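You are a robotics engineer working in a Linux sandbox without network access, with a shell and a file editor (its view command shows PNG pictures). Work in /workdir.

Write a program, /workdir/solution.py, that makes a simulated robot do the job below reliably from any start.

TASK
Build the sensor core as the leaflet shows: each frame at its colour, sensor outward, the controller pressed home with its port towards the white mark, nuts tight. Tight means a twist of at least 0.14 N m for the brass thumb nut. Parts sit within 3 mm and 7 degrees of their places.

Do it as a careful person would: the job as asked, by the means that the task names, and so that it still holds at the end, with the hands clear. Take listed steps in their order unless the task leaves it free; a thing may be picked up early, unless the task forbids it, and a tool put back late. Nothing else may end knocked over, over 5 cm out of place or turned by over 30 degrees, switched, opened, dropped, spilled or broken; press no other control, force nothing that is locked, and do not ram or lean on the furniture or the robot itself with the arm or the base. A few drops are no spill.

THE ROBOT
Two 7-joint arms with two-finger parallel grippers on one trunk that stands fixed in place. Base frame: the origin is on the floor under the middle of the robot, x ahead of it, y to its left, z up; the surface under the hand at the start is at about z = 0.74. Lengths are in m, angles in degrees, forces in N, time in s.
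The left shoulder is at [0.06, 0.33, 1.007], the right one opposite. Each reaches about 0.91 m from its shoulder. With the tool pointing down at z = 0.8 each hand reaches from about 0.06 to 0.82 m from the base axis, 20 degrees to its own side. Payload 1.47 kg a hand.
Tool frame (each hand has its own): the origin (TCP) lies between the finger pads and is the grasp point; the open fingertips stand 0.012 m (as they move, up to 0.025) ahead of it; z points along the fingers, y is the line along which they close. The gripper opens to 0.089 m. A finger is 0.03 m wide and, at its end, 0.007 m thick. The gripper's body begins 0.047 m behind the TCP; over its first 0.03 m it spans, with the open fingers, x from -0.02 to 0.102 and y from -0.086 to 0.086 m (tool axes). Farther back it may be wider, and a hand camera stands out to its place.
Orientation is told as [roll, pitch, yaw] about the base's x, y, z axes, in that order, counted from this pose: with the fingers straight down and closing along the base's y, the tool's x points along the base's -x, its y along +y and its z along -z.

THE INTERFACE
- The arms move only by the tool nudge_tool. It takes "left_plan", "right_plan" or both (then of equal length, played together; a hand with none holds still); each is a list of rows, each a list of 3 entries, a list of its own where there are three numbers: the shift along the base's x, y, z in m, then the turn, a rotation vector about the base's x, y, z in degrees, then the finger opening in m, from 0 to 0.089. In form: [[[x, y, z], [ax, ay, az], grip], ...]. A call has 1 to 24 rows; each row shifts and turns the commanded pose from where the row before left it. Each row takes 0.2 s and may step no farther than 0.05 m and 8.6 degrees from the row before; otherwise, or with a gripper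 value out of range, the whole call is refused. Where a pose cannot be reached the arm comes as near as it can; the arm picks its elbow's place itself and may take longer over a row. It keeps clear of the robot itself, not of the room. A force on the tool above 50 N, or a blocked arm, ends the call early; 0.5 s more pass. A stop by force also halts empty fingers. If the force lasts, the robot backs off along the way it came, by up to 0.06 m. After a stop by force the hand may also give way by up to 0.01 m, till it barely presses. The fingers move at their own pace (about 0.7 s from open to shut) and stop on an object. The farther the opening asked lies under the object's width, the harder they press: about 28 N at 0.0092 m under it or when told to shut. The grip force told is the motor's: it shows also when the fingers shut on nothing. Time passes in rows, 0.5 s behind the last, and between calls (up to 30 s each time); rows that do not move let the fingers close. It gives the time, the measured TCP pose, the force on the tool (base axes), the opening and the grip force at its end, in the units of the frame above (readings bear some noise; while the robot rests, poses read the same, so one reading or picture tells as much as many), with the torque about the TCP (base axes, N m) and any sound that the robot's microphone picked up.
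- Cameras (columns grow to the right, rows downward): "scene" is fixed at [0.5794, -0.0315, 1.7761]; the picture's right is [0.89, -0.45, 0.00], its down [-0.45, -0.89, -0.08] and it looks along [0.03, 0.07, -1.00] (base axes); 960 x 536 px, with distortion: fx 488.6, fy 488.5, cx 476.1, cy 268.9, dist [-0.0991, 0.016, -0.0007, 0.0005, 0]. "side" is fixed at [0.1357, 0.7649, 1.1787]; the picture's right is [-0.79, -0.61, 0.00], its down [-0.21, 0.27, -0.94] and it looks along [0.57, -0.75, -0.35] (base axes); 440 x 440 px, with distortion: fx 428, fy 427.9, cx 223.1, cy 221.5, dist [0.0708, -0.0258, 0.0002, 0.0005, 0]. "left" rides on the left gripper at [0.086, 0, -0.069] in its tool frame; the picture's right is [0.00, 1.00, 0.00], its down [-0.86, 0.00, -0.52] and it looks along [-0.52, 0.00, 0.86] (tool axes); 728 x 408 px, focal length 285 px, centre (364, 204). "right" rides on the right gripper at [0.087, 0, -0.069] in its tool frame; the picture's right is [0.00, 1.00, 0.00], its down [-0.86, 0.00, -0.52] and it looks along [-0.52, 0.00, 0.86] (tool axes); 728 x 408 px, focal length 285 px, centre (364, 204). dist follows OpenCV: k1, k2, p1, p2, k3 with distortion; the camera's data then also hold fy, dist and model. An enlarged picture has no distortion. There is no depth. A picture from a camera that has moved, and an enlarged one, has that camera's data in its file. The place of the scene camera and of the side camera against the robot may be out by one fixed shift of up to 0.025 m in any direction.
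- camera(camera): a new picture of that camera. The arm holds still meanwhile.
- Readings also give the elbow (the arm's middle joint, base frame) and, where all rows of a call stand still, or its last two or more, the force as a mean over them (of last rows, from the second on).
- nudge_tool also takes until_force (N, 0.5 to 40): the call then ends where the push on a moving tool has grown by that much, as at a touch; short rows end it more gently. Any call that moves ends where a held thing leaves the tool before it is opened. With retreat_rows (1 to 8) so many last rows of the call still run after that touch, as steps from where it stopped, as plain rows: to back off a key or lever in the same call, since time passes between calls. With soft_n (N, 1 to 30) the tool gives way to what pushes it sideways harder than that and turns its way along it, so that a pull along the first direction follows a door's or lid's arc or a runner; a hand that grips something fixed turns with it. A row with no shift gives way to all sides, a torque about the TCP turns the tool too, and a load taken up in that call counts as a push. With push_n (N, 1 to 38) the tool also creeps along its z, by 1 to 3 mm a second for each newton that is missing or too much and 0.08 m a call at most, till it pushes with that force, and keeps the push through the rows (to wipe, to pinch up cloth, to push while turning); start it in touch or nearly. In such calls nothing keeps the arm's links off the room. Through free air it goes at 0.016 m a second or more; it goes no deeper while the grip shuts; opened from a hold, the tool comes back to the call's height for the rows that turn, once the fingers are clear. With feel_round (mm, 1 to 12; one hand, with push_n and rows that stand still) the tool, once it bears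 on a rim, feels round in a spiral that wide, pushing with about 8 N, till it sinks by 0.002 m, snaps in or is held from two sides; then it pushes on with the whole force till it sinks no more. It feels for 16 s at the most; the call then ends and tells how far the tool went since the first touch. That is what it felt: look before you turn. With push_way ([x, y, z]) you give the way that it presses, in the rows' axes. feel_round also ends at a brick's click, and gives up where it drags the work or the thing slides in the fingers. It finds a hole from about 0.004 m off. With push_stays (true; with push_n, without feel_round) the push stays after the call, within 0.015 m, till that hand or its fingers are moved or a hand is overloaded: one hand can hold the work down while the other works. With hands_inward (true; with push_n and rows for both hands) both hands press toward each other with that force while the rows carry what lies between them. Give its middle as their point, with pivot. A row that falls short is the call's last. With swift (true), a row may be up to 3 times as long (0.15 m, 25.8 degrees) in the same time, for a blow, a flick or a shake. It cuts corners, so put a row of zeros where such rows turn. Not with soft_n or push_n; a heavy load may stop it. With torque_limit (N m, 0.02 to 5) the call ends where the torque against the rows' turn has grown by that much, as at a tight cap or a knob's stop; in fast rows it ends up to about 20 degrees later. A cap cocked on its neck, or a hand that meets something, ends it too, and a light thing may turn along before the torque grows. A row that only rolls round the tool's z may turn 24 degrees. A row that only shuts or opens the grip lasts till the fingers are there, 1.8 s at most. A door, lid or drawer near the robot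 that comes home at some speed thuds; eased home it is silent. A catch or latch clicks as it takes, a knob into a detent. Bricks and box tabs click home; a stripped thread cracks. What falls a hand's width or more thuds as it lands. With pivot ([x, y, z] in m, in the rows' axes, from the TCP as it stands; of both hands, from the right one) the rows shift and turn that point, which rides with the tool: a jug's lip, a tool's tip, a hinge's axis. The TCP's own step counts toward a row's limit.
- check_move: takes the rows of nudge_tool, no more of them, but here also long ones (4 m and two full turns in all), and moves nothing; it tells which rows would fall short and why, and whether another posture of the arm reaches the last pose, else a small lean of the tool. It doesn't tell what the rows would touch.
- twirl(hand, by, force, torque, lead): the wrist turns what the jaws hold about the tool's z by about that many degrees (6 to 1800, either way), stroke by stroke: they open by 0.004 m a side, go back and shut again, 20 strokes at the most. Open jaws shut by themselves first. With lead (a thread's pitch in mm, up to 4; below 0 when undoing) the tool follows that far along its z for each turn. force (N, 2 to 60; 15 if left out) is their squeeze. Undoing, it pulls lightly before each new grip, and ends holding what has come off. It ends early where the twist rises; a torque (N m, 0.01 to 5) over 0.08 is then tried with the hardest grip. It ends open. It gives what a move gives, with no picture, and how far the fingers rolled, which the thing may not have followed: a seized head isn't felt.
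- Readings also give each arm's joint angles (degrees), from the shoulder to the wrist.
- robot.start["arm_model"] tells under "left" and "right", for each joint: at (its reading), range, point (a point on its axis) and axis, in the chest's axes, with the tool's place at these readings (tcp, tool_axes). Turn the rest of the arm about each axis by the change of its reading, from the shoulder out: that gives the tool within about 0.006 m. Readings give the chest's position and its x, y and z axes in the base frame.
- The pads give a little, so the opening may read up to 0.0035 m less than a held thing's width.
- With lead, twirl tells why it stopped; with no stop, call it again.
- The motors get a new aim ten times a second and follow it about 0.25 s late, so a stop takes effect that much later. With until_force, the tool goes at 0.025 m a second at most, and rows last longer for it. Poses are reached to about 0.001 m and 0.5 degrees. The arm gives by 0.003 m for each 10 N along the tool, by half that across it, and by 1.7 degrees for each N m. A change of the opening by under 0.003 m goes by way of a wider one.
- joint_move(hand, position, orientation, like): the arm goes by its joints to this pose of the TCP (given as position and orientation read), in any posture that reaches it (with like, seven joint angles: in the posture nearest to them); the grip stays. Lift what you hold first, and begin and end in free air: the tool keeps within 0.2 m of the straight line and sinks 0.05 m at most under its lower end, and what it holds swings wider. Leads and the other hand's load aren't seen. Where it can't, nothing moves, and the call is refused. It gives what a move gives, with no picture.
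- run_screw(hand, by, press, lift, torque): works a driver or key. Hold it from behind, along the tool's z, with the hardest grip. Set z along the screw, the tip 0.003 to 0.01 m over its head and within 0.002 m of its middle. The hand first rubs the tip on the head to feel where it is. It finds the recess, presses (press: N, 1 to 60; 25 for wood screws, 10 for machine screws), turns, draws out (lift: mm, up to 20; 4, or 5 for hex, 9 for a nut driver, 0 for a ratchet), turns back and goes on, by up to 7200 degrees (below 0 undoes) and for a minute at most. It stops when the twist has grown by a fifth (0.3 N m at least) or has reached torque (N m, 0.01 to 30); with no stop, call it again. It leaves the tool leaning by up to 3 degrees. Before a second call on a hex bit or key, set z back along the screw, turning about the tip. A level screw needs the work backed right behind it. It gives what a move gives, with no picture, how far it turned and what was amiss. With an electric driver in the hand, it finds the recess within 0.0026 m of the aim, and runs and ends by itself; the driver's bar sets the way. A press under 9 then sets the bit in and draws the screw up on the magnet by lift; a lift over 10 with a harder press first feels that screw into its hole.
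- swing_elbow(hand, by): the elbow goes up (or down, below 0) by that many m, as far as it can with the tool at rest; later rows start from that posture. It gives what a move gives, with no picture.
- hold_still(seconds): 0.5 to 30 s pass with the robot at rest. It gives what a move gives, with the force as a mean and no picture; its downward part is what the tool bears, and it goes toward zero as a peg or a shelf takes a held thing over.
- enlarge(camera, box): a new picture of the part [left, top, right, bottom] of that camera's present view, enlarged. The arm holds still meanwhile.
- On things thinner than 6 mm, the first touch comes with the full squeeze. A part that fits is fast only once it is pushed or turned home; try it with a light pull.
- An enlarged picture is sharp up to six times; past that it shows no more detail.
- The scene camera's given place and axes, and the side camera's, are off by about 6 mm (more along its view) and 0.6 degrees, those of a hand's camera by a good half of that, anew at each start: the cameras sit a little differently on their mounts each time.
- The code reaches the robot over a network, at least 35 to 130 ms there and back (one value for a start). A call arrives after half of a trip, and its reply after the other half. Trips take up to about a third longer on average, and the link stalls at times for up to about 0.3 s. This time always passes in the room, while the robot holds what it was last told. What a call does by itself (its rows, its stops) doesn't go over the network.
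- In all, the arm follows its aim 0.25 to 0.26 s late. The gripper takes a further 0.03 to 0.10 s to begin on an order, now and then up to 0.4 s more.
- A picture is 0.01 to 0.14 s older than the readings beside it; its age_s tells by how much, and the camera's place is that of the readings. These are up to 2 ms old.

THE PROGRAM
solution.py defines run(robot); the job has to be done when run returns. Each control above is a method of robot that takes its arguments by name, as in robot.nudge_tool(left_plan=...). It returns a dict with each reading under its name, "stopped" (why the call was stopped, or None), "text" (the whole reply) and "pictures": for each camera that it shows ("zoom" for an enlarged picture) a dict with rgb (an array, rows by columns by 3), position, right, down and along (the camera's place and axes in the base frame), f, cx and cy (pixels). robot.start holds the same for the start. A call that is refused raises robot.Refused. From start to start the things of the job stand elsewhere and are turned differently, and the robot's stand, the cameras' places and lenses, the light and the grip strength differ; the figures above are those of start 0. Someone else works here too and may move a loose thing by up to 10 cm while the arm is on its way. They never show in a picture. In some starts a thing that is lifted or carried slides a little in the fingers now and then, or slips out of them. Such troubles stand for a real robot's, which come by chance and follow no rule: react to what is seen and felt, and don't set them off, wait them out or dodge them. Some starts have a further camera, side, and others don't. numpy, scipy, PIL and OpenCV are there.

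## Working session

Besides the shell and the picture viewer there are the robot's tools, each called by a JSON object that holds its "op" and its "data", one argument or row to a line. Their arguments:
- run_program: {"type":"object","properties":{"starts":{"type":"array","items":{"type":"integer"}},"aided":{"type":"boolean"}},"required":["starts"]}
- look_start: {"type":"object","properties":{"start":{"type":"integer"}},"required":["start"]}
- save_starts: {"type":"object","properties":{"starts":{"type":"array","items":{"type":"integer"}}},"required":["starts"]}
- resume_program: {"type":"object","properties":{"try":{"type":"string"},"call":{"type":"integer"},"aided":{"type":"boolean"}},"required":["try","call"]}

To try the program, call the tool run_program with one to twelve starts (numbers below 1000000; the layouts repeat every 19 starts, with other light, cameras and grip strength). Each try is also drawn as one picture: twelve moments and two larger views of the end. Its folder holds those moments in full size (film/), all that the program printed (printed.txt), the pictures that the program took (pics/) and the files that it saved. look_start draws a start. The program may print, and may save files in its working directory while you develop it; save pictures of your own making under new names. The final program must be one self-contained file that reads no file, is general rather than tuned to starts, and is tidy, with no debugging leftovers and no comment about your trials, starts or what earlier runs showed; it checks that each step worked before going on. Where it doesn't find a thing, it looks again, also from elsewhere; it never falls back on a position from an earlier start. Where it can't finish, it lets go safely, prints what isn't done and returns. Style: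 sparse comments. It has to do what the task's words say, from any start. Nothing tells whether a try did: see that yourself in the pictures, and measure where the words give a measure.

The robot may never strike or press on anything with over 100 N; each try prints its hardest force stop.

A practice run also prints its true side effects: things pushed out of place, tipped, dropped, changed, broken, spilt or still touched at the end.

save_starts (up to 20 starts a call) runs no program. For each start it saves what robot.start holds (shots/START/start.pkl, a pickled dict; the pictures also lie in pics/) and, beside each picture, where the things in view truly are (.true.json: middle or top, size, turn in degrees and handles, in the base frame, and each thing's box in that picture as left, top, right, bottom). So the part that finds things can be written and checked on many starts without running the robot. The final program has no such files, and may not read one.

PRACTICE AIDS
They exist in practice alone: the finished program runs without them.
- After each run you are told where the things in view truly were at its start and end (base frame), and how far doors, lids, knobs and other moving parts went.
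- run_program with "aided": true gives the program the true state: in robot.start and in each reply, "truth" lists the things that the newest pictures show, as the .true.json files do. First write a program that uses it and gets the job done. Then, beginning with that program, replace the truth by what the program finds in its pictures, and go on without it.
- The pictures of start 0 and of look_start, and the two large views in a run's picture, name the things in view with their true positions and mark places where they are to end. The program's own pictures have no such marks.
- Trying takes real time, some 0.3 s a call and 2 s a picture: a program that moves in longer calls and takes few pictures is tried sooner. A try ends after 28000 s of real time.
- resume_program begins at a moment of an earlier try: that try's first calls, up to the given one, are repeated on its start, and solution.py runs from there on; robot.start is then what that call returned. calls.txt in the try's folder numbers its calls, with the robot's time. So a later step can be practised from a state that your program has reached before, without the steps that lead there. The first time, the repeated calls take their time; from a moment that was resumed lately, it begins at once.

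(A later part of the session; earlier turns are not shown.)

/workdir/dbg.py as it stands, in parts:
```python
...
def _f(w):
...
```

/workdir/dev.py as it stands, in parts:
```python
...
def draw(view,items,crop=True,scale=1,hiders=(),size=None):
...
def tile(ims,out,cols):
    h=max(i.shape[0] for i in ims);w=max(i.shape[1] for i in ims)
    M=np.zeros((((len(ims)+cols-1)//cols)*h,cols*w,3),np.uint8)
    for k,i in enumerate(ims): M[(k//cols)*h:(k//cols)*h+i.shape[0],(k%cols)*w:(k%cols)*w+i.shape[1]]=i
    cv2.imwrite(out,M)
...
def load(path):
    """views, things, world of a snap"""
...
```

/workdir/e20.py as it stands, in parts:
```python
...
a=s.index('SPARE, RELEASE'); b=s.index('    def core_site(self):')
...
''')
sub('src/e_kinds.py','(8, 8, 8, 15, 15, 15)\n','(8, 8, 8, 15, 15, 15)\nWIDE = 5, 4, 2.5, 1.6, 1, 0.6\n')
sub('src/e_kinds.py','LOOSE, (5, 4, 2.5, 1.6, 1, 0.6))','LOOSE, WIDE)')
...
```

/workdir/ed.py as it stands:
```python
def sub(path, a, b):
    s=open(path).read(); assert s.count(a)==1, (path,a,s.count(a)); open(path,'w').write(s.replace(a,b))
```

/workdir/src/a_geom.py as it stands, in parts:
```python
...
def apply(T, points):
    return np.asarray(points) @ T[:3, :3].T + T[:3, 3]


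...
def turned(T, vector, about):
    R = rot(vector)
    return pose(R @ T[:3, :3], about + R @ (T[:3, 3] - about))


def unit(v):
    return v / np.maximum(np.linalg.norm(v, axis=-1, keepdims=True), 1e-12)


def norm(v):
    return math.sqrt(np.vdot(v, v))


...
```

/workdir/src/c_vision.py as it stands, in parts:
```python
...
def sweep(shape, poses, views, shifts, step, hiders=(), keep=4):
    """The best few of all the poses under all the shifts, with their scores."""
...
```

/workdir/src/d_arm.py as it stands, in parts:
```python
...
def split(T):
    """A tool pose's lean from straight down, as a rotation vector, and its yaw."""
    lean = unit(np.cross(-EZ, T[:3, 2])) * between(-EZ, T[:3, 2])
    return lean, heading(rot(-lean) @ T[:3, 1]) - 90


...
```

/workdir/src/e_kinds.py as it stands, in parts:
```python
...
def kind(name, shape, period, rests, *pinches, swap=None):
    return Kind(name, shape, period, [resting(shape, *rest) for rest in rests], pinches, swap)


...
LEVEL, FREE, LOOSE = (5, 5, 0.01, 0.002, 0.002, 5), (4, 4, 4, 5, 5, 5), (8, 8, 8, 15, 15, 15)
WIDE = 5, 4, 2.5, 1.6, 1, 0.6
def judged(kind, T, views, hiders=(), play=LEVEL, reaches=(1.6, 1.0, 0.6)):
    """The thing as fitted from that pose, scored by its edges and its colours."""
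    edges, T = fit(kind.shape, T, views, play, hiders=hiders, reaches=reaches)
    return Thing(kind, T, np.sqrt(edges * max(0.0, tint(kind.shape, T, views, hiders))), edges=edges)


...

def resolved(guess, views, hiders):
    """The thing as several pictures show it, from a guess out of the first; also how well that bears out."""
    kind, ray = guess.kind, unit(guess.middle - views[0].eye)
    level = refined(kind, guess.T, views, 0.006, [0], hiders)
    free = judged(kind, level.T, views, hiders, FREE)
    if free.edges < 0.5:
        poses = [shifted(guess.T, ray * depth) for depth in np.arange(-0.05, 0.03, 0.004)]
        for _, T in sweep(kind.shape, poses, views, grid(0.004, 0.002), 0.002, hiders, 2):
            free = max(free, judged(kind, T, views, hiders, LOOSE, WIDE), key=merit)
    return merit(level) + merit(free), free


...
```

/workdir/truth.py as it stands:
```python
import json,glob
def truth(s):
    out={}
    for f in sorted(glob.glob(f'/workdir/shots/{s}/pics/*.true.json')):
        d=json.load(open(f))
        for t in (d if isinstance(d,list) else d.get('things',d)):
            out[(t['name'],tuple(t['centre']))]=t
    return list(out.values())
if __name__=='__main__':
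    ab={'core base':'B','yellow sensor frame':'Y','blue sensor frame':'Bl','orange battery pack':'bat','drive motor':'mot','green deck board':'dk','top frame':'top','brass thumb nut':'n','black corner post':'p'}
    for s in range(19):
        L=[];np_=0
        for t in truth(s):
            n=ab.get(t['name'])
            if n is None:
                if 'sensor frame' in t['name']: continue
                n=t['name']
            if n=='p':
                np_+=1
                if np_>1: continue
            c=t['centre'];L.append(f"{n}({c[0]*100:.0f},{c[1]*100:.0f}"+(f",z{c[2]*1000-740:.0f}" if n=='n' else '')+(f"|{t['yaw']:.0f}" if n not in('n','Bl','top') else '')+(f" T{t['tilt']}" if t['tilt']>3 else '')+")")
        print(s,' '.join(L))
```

View /workdir/v/a.jpg

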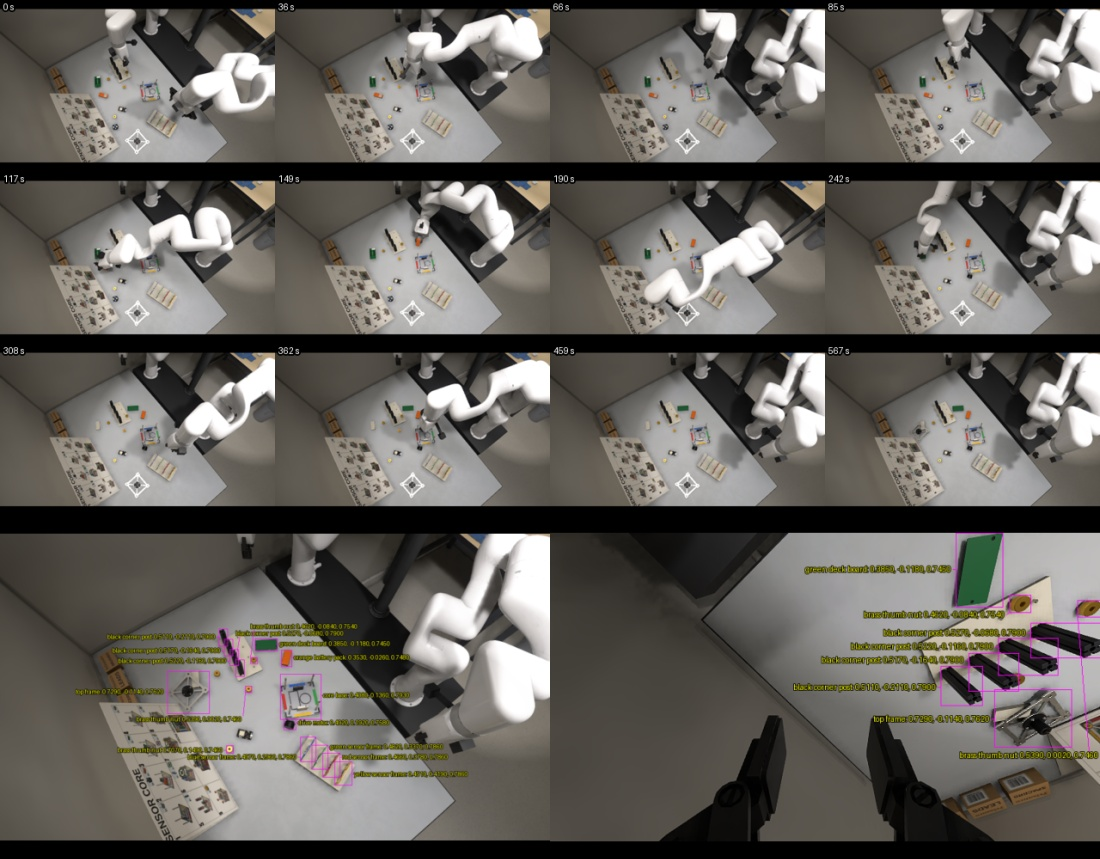

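```bash
cd /workdir && ls runs/019_start10/*.jpg | sed -n 30,52p | tr '\n' ' '; python3 - <<'E'
import cv2,glob,numpy as np,pickle
fs=[f for f in sorted(glob.glob('/workdir/runs/019_start10/k*_close.jpg')) if 32<int(f.split('/k')[-1][:3])<46][:2]+['/workdir/runs/019_start0/k035_close.jpg']
print(fs)
cv2.imwrite('/workdir/v/a.jpg',cv2.resize(np.vstack([cv2.imread(f) for f in fs]),None,fx=.8,fy=.8,interpolation=cv2.INTER_AREA))
d=pickle.load(open(fs[0].replace('jpg','pkl'),'rb'))
print([t for t in d['truth'] if 'blue' in t['name']] if isinstance(d['truth'],list) else d['truth'])
E
```

```text
runs/019_start10/k031_wide.jpg runs/019_start10/k032_close.jpg runs/019_start10/k034_wide.jpg runs/019_start10/k035_close.jpg runs/019_start10/k036_wide.jpg runs/019_start10/k037_close.jpg runs/019_start10/k038_pick.jpg runs/019_start10/k039_wide.jpg runs/019_start10/k040_close.jpg runs/019_start10/k042_wide.jpg runs/019_start10/k043_close.jpg runs/019_start10/k044_wide.jpg runs/019_start10/k045_close.jpg runs/019_start10/k047_wide.jpg runs/019_start10/k048_close.jpg runs/019_start10/k049_pick.jpg runs/019_start10/k050_held.jpg runs/019_start10/k051_wide.jpg runs/019_start10/k052_close.jpg runs/019_start10/k053_pick.jpg runs/019_start10/k054_wide.jpg runs/019_start10/k055_close.jpg runs/019_start10/k056_pick.jpg ['/workdir/runs/019_start10/k035_close.jpg', '/workdir/runs/019_start10/k037_close.jpg', '/workdir/runs/019_start0/k035_close.jpg']
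[{'name': 'blue sensor frame', 'centre': [0.497, 0.099, 0.788], 'size': [0.083, 0.007, 0.083], 'yaw': -17.0, 'tilt': 33, 'foot_top_z': [0.732, 0.845]}]
```

View /workdir/v/a.jpg

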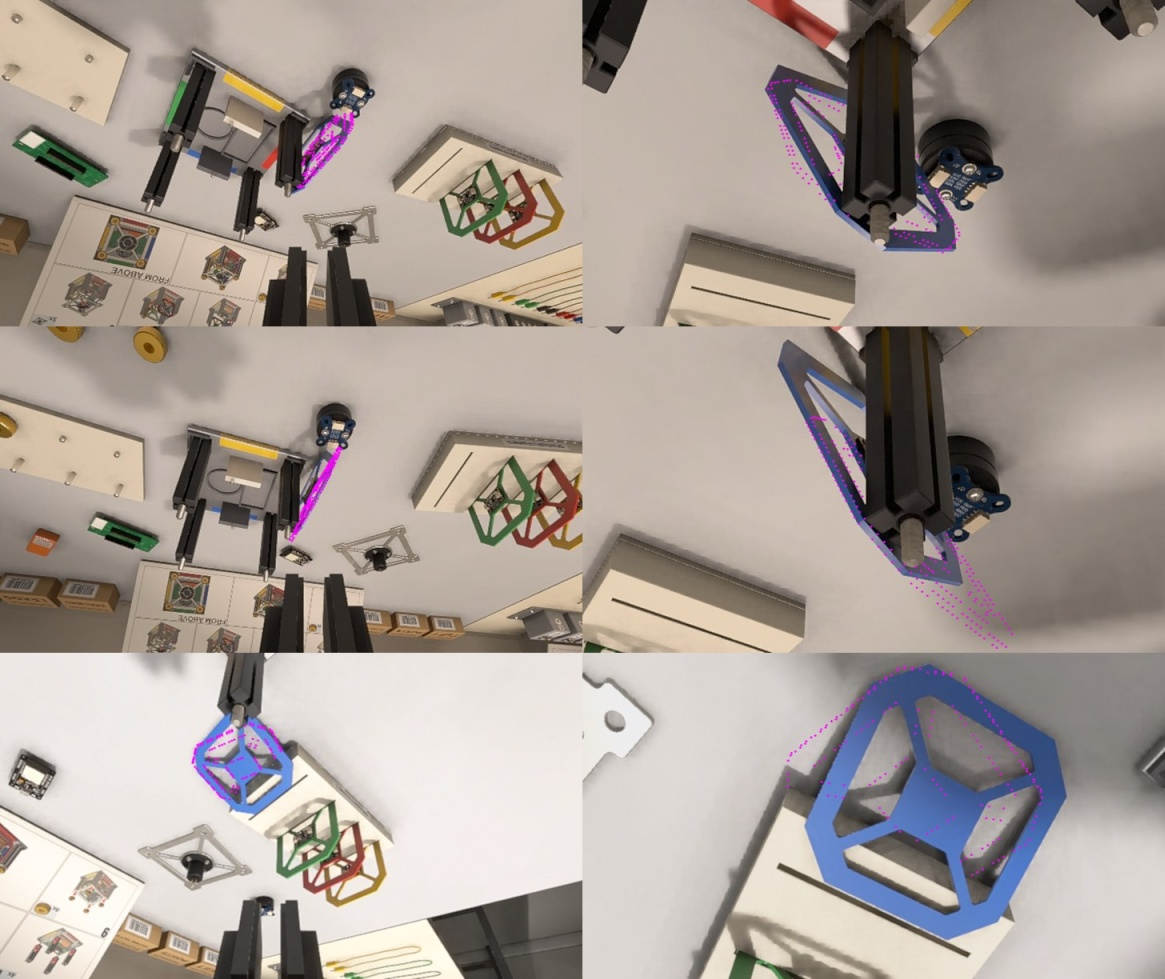

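```bash
cd /workdir && cat > e22.py <<'E'
from ed import sub
E='src/e_kinds.py'
sub(E,'''def resolved(guess, views, hiders):''','''def hunted(thing, views, hiders):
    """A poor fit made better, if that can be done by turns and shifts about all axes from coarse to fine."""
    shape, poses = thing.kind.shape, [thing.T]
    turns, shifts = (np.array(list(product(range(-n, n + 1), repeat=3))) for n in (1, 3))
    for step in np.array([3, 3, 3, 2, 2, 1.2]) * shape.radius / 50:
        poses = [turned(T, turn * np.degrees(2.5 * step / shape.radius), apply(T, shape.middle))
                 for T in poses for turn in turns]
        poses = [T for _, T in sweep(shape, poses, views, shifts * step, step, hiders, 3)]
    return max([thing, *(judged(thing.kind, T, views, hiders, LOOSE, WIDE[2:]) for T in poses)], key=merit)


def resolved(guess, views, hiders):''')
E
python3 e22.py; cat > t32.py <<'E'
import dev,sys
from dev import *
from dev import _f
fs=sys.argv[1:]
ims=[]
for f in fs:
    views,things,world=load('runs/'+f+'.pkl');th=things[0]
    hid=[t.body for t in world if t.kind is not th.kind and norm(t.middle-th.middle)<.1+t.kind.shape.radius] if 'pass' not in f else []
    t0=time.time();a=judged(th.kind,th.T,views,hid,LOOSE,WIDE);b=hunted(a,views,hid)
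    tr=[t for t in pickle.load(open('runs/'+f+'.pkl','rb'))['truth'] or [] if th.kind.name.split()[0] in t['name']]
    print(f,_f(a),round(a.edges,2),'->',_f(b),round(b.edges,2),f'{time.time()-t0:.1f}s',[t['centre'] for t in tr])
    ims+=[draw(v,[b.body],size=(280,220),hiders=hid) for v in views]
tile(ims,'v/a.jpg',4)
E
python3 t32.py 019_start0/k035_close 019_start10/k0{32,35,37,40,43,45,48}_close 019_start13/k038_pass 019_start0/k052_pass 019_start10/k077_pass 019_start6/k057_pass
```

```text
019_start0/k035_close <blue frame (622.2,206.3,744.7|-3.0 t178.1) s0.47> 0.3 -> <blue frame (617.7,200.2,754.5|11.0 t160.4) s0.85> 0.74 8.6s [[0.618, 0.201, 0.753]]
019_start10/k032_close <blue frame (483.8,124.0,780.1|-49.6 t59.5) s0.21> 0.27 -> <blue frame (494.4,120.3,748.3|-63.6 t74.1) s0.33> 0.36 10.0s [[0.497, 0.099, 0.788]]
019_start10/k035_close <blue frame (494.2,106.5,784.0|168.1 t75.3) s0.45> 0.33 -> <blue frame (498.0,100.9,789.2|162.7 t79.3) s0.66> 0.72 9.7s [[0.497, 0.099, 0.788]]
019_start10/k037_close <blue frame (483.1,100.3,807.9|-106.4 t70.2) s0.45> 0.4 -> <blue frame (483.1,100.3,807.9|-106.4 t70.2) s0.45> 0.4 10.4s [[0.497, 0.099, 0.788]]
019_start10/k040_close <blue frame (500.6,127.6,773.1|-172.0 t59.1) s0.04> 0.24 -> <blue frame (500.2,104.7,781.7|156.8 t73.4) s0.26> 0.5 10.3s [[0.497, 0.099, 0.788]]
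019_start10/k043_close <blue frame (534.3,150.1,754.6|174.3 t58.6) s0.34> 0.29 -> <blue frame (557.1,175.2,720.5|146.3 t56.9) s0.32> 0.36 9.7s [[0.497, 0.099, 0.788]]
019_start10/k045_close <blue frame (507.5,132.3,763.8|-165.7 t174.9) s0.26> 0.19 -> <blue frame (507.5,132.3,763.8|-165.7 t174.9) s0.26> 0.19 8.5s [[0.497, 0.099, 0.788]]
019_start10/k048_close <blue frame (489.2,100.3,802.3|170.1 t71.5) s0.39> 0.28 -> <blue frame (498.1,104.4,796.0|160.3 t68.3) s0.40> 0.32 8.1s [[0.497, 0.099, 0.788]]
019_start13/k038_pass <green frame (449.5,-98.4,950.7|1.2 t133.9) s0.44> 0.4 -> <green frame (447.8,-95.6,954.1|2.7 t131.6) s0.61> 0.53 6.4s [[0.45, -0.099, 0.952], [0.698, -0.208, 0.755]]
019_start0/k052_pass <blue frame (449.0,98.8,950.6|-179.9 t135.5) s0.60> 0.45 -> <blue frame (448.7,97.3,953.3|179.4 t132.9) s0.64> 0.56 6.3s [[0.449, 0.101, 0.951]]
019_start10/k077_pass <green frame (459.0,-94.7,944.2|0.1 t135.3) s0.45> 0.4 -> <green frame (450.8,-100.6,950.2|0.2 t135.4) s0.68> 0.75 6.5s [[0.45, -0.102, 0.948], [0.695, -0.128, 0.755]]
019_start6/k057_pass <green frame (449.4,101.1,950.0|-0.9 t137.4) s0.00> 0.45 -> <green frame (448.4,99.7,949.6|-0.8 t135.5) s0.64> 0.61 6.4s [[0.449, 0.098, 0.948], [0.757, -0.283, 0.755]]
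```

```bash
cd /workdir && sed -i 's/size=(280,220)/size=(560,330)/; s/tile(ims,.v\/a.jpg.,4)/tile(ims,"v\/a.jpg",2)/' t32.py && python3 t32.py 019_start13/k038_pass 019_start0/k052_pass 019_start6/k057_pass >/dev/null
```

```text
(no output)
```

View /workdir/v/a.jpg

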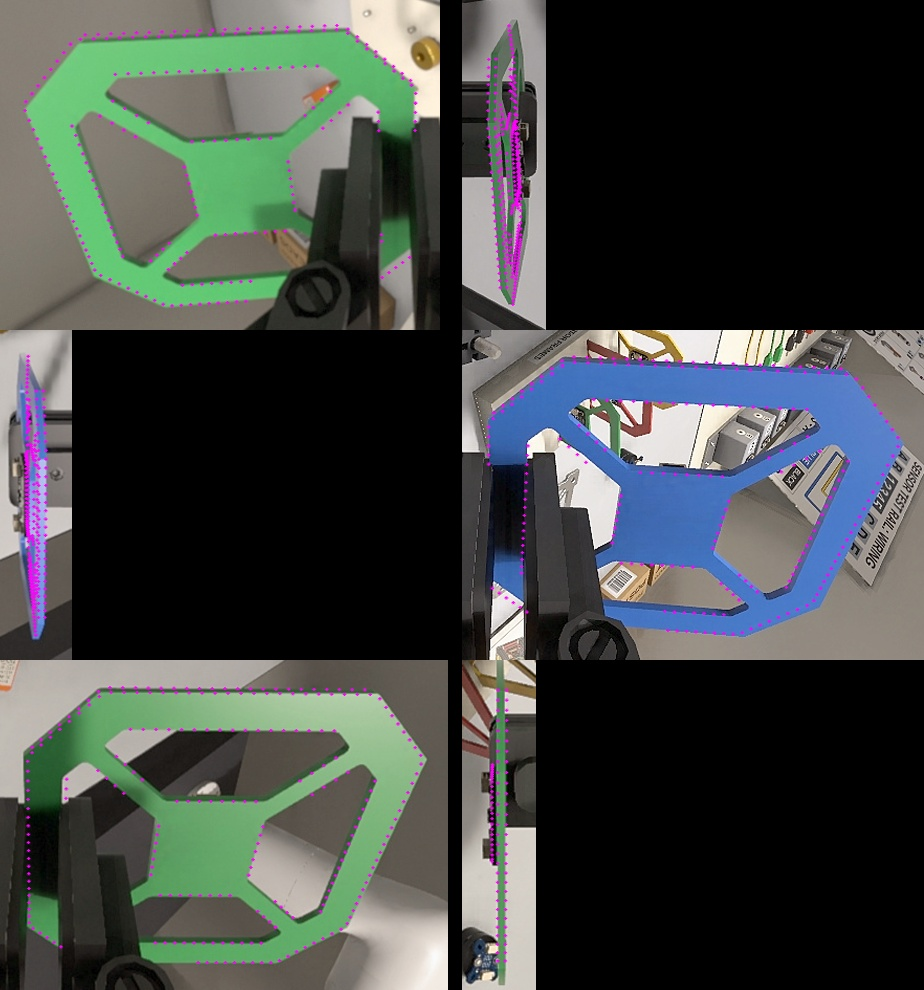

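```bash
cd /workdir && cat > t33.py <<'E'
import dev,sys
from dev import *
from dev import _f
for f in sorted(glob.glob('runs/019_start*/k*_pass.pkl')):
    views,things,world=load(f);th=things[0]
    k=int(f.split('/k')[1][:3])
    if k%3: continue
    for v in views: v.hiders=[h for h in v.hiders if len(h[0].solids)==6 or norm(h[1][:3,3]-v.eye)>.13]
    face=max(views,key=lambda v:abs(unit(v.eye-th.middle)@th.T[:3,2]))
    a=judged(th.kind,th.T,views,(),LOOSE,WIDE)
    b=judged(th.kind,th.T,[face],(),LOOSE,WIDE);b=judged(th.kind,b.T,[face],(),LOOSE,WIDE[2:]);c=judged(th.kind,b.T,views,(),FREE,(1,.6))
    d=hunted(b,[face],());e=judged(th.kind,d.T,views,(),FREE,(1,.6))
    print(f[5:-9],round(a.edges,2),'| face',round(b.edges,2),round(c.edges,2),_f(c),'| hunt',round(d.edges,2),round(e.edges,2),_f(e))
E
python3 t33.py
```

```text
019_start0/k042 0.74 | face 0.83 0.75 <blue frame (449.7,-99.9,950.0|0.1 t144.3) s0.72> | hunt 0.83 0.75 <blue frame (449.7,-99.9,950.0|0.1 t144.3) s0.72>
019_start0/k045 0.73 | face 0.83 0.73 <blue frame (450.1,-100.0,950.3|0.2 t144.3) s0.71> | hunt 0.83 0.73 <blue frame (450.1,-100.0,950.3|0.2 t144.3) s0.71>
019_start0/k051 0.43 | face 0.44 0.4 <blue frame (452.3,99.4,948.9|179.0 t135.1) s0.42> | hunt 0.84 0.62 <blue frame (450.1,96.2,952.9|-179.8 t129.3) s0.75>
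019_start1/k039 0.71 | face 0.76 0.71 <blue frame (451.4,-101.9,949.1|-179.3 t27.8) s0.75> | hunt 0.76 0.71 <blue frame (451.4,-101.9,949.1|-179.3 t27.8) s0.75>
019_start1/k042 0.74 | face 0.75 0.73 <blue frame (450.5,-101.6,948.4|-179.6 t27.8) s0.75> | hunt 0.75 0.73 <blue frame (450.5,-101.6,948.4|-179.6 t27.8) s0.75>
019_start10/k066 0.75 | face 0.84 0.75 <blue frame (449.6,-99.6,950.3|-7.2 t46.2) s0.76> | hunt 0.84 0.75 <blue frame (449.6,-99.6,950.3|-7.2 t46.2) s0.76>
019_start13/k039 0.43 | face 0.77 0.73 <green frame (449.6,-97.2,953.3|2.2 t129.5) s0.69> | hunt 0.77 0.73 <green frame (449.6,-97.2,953.3|2.2 t129.5) s0.69>
019_start13/k042 0.42 | face 0.77 0.74 <green frame (449.6,-97.5,952.9|2.1 t130.7) s0.73> | hunt 0.77 0.74 <green frame (449.6,-97.5,952.9|2.1 t130.7) s0.73>
019_start13/k048 0.54 | face 0.76 0.69 <green frame (449.8,-102.1,945.6|-2.1 t134.3) s0.29> | hunt 0.77 0.69 <green frame (449.8,-102.1,945.6|-2.1 t134.3) s0.29>
019_start4/k048 0.77 | face 0.82 0.77 <yellow frame (450.0,-97.7,950.4|-179.8 t33.5) s0.78> | hunt 0.82 0.77 <yellow frame (450.0,-97.7,950.4|-179.8 t33.5) s0.78>
019_start4/k051 0.78 | face 0.82 0.77 <yellow frame (450.2,-98.2,950.3|-179.9 t33.4) s0.79> | hunt 0.82 0.77 <yellow frame (450.2,-98.2,950.3|-179.9 t33.4) s0.79>
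019_start4/k063 0.83 | face 0.87 0.83 <yellow frame (449.9,-99.7,949.6|179.8 t45.5) s0.81> | hunt 0.87 0.83 <yellow frame (449.9,-99.7,949.6|179.8 t45.5) s0.81>
019_start6/k042 0.66 | face 0.86 0.72 <green frame (449.8,100.7,950.2|0.5 t139.8) s0.00> | hunt 0.86 0.72 <green frame (449.8,100.7,950.2|0.5 t139.8) s0.00>
019_start6/k045 0.66 | face 0.86 0.72 <green frame (449.6,100.9,950.1|0.5 t139.7) s0.00> | hunt 0.86 0.72 <green frame (449.6,100.9,950.1|0.5 t139.7) s0.00>
019_start6/k051 0.69 | face 0.83 0.7 <green frame (449.4,-99.6,950.7|-179.9 t136.1) s0.64> | hunt 0.83 0.69 <green frame (449.4,-99.7,950.7|-179.9 t136.2) s0.62>
019_start6/k057 0.45 | face 0.79 0.71 <green frame (449.2,101.1,949.8|0.0 t134.6) s0.13> | hunt 0.79 0.71 <green frame (449.2,101.1,949.8|0.0 t134.6) s0.13>
```

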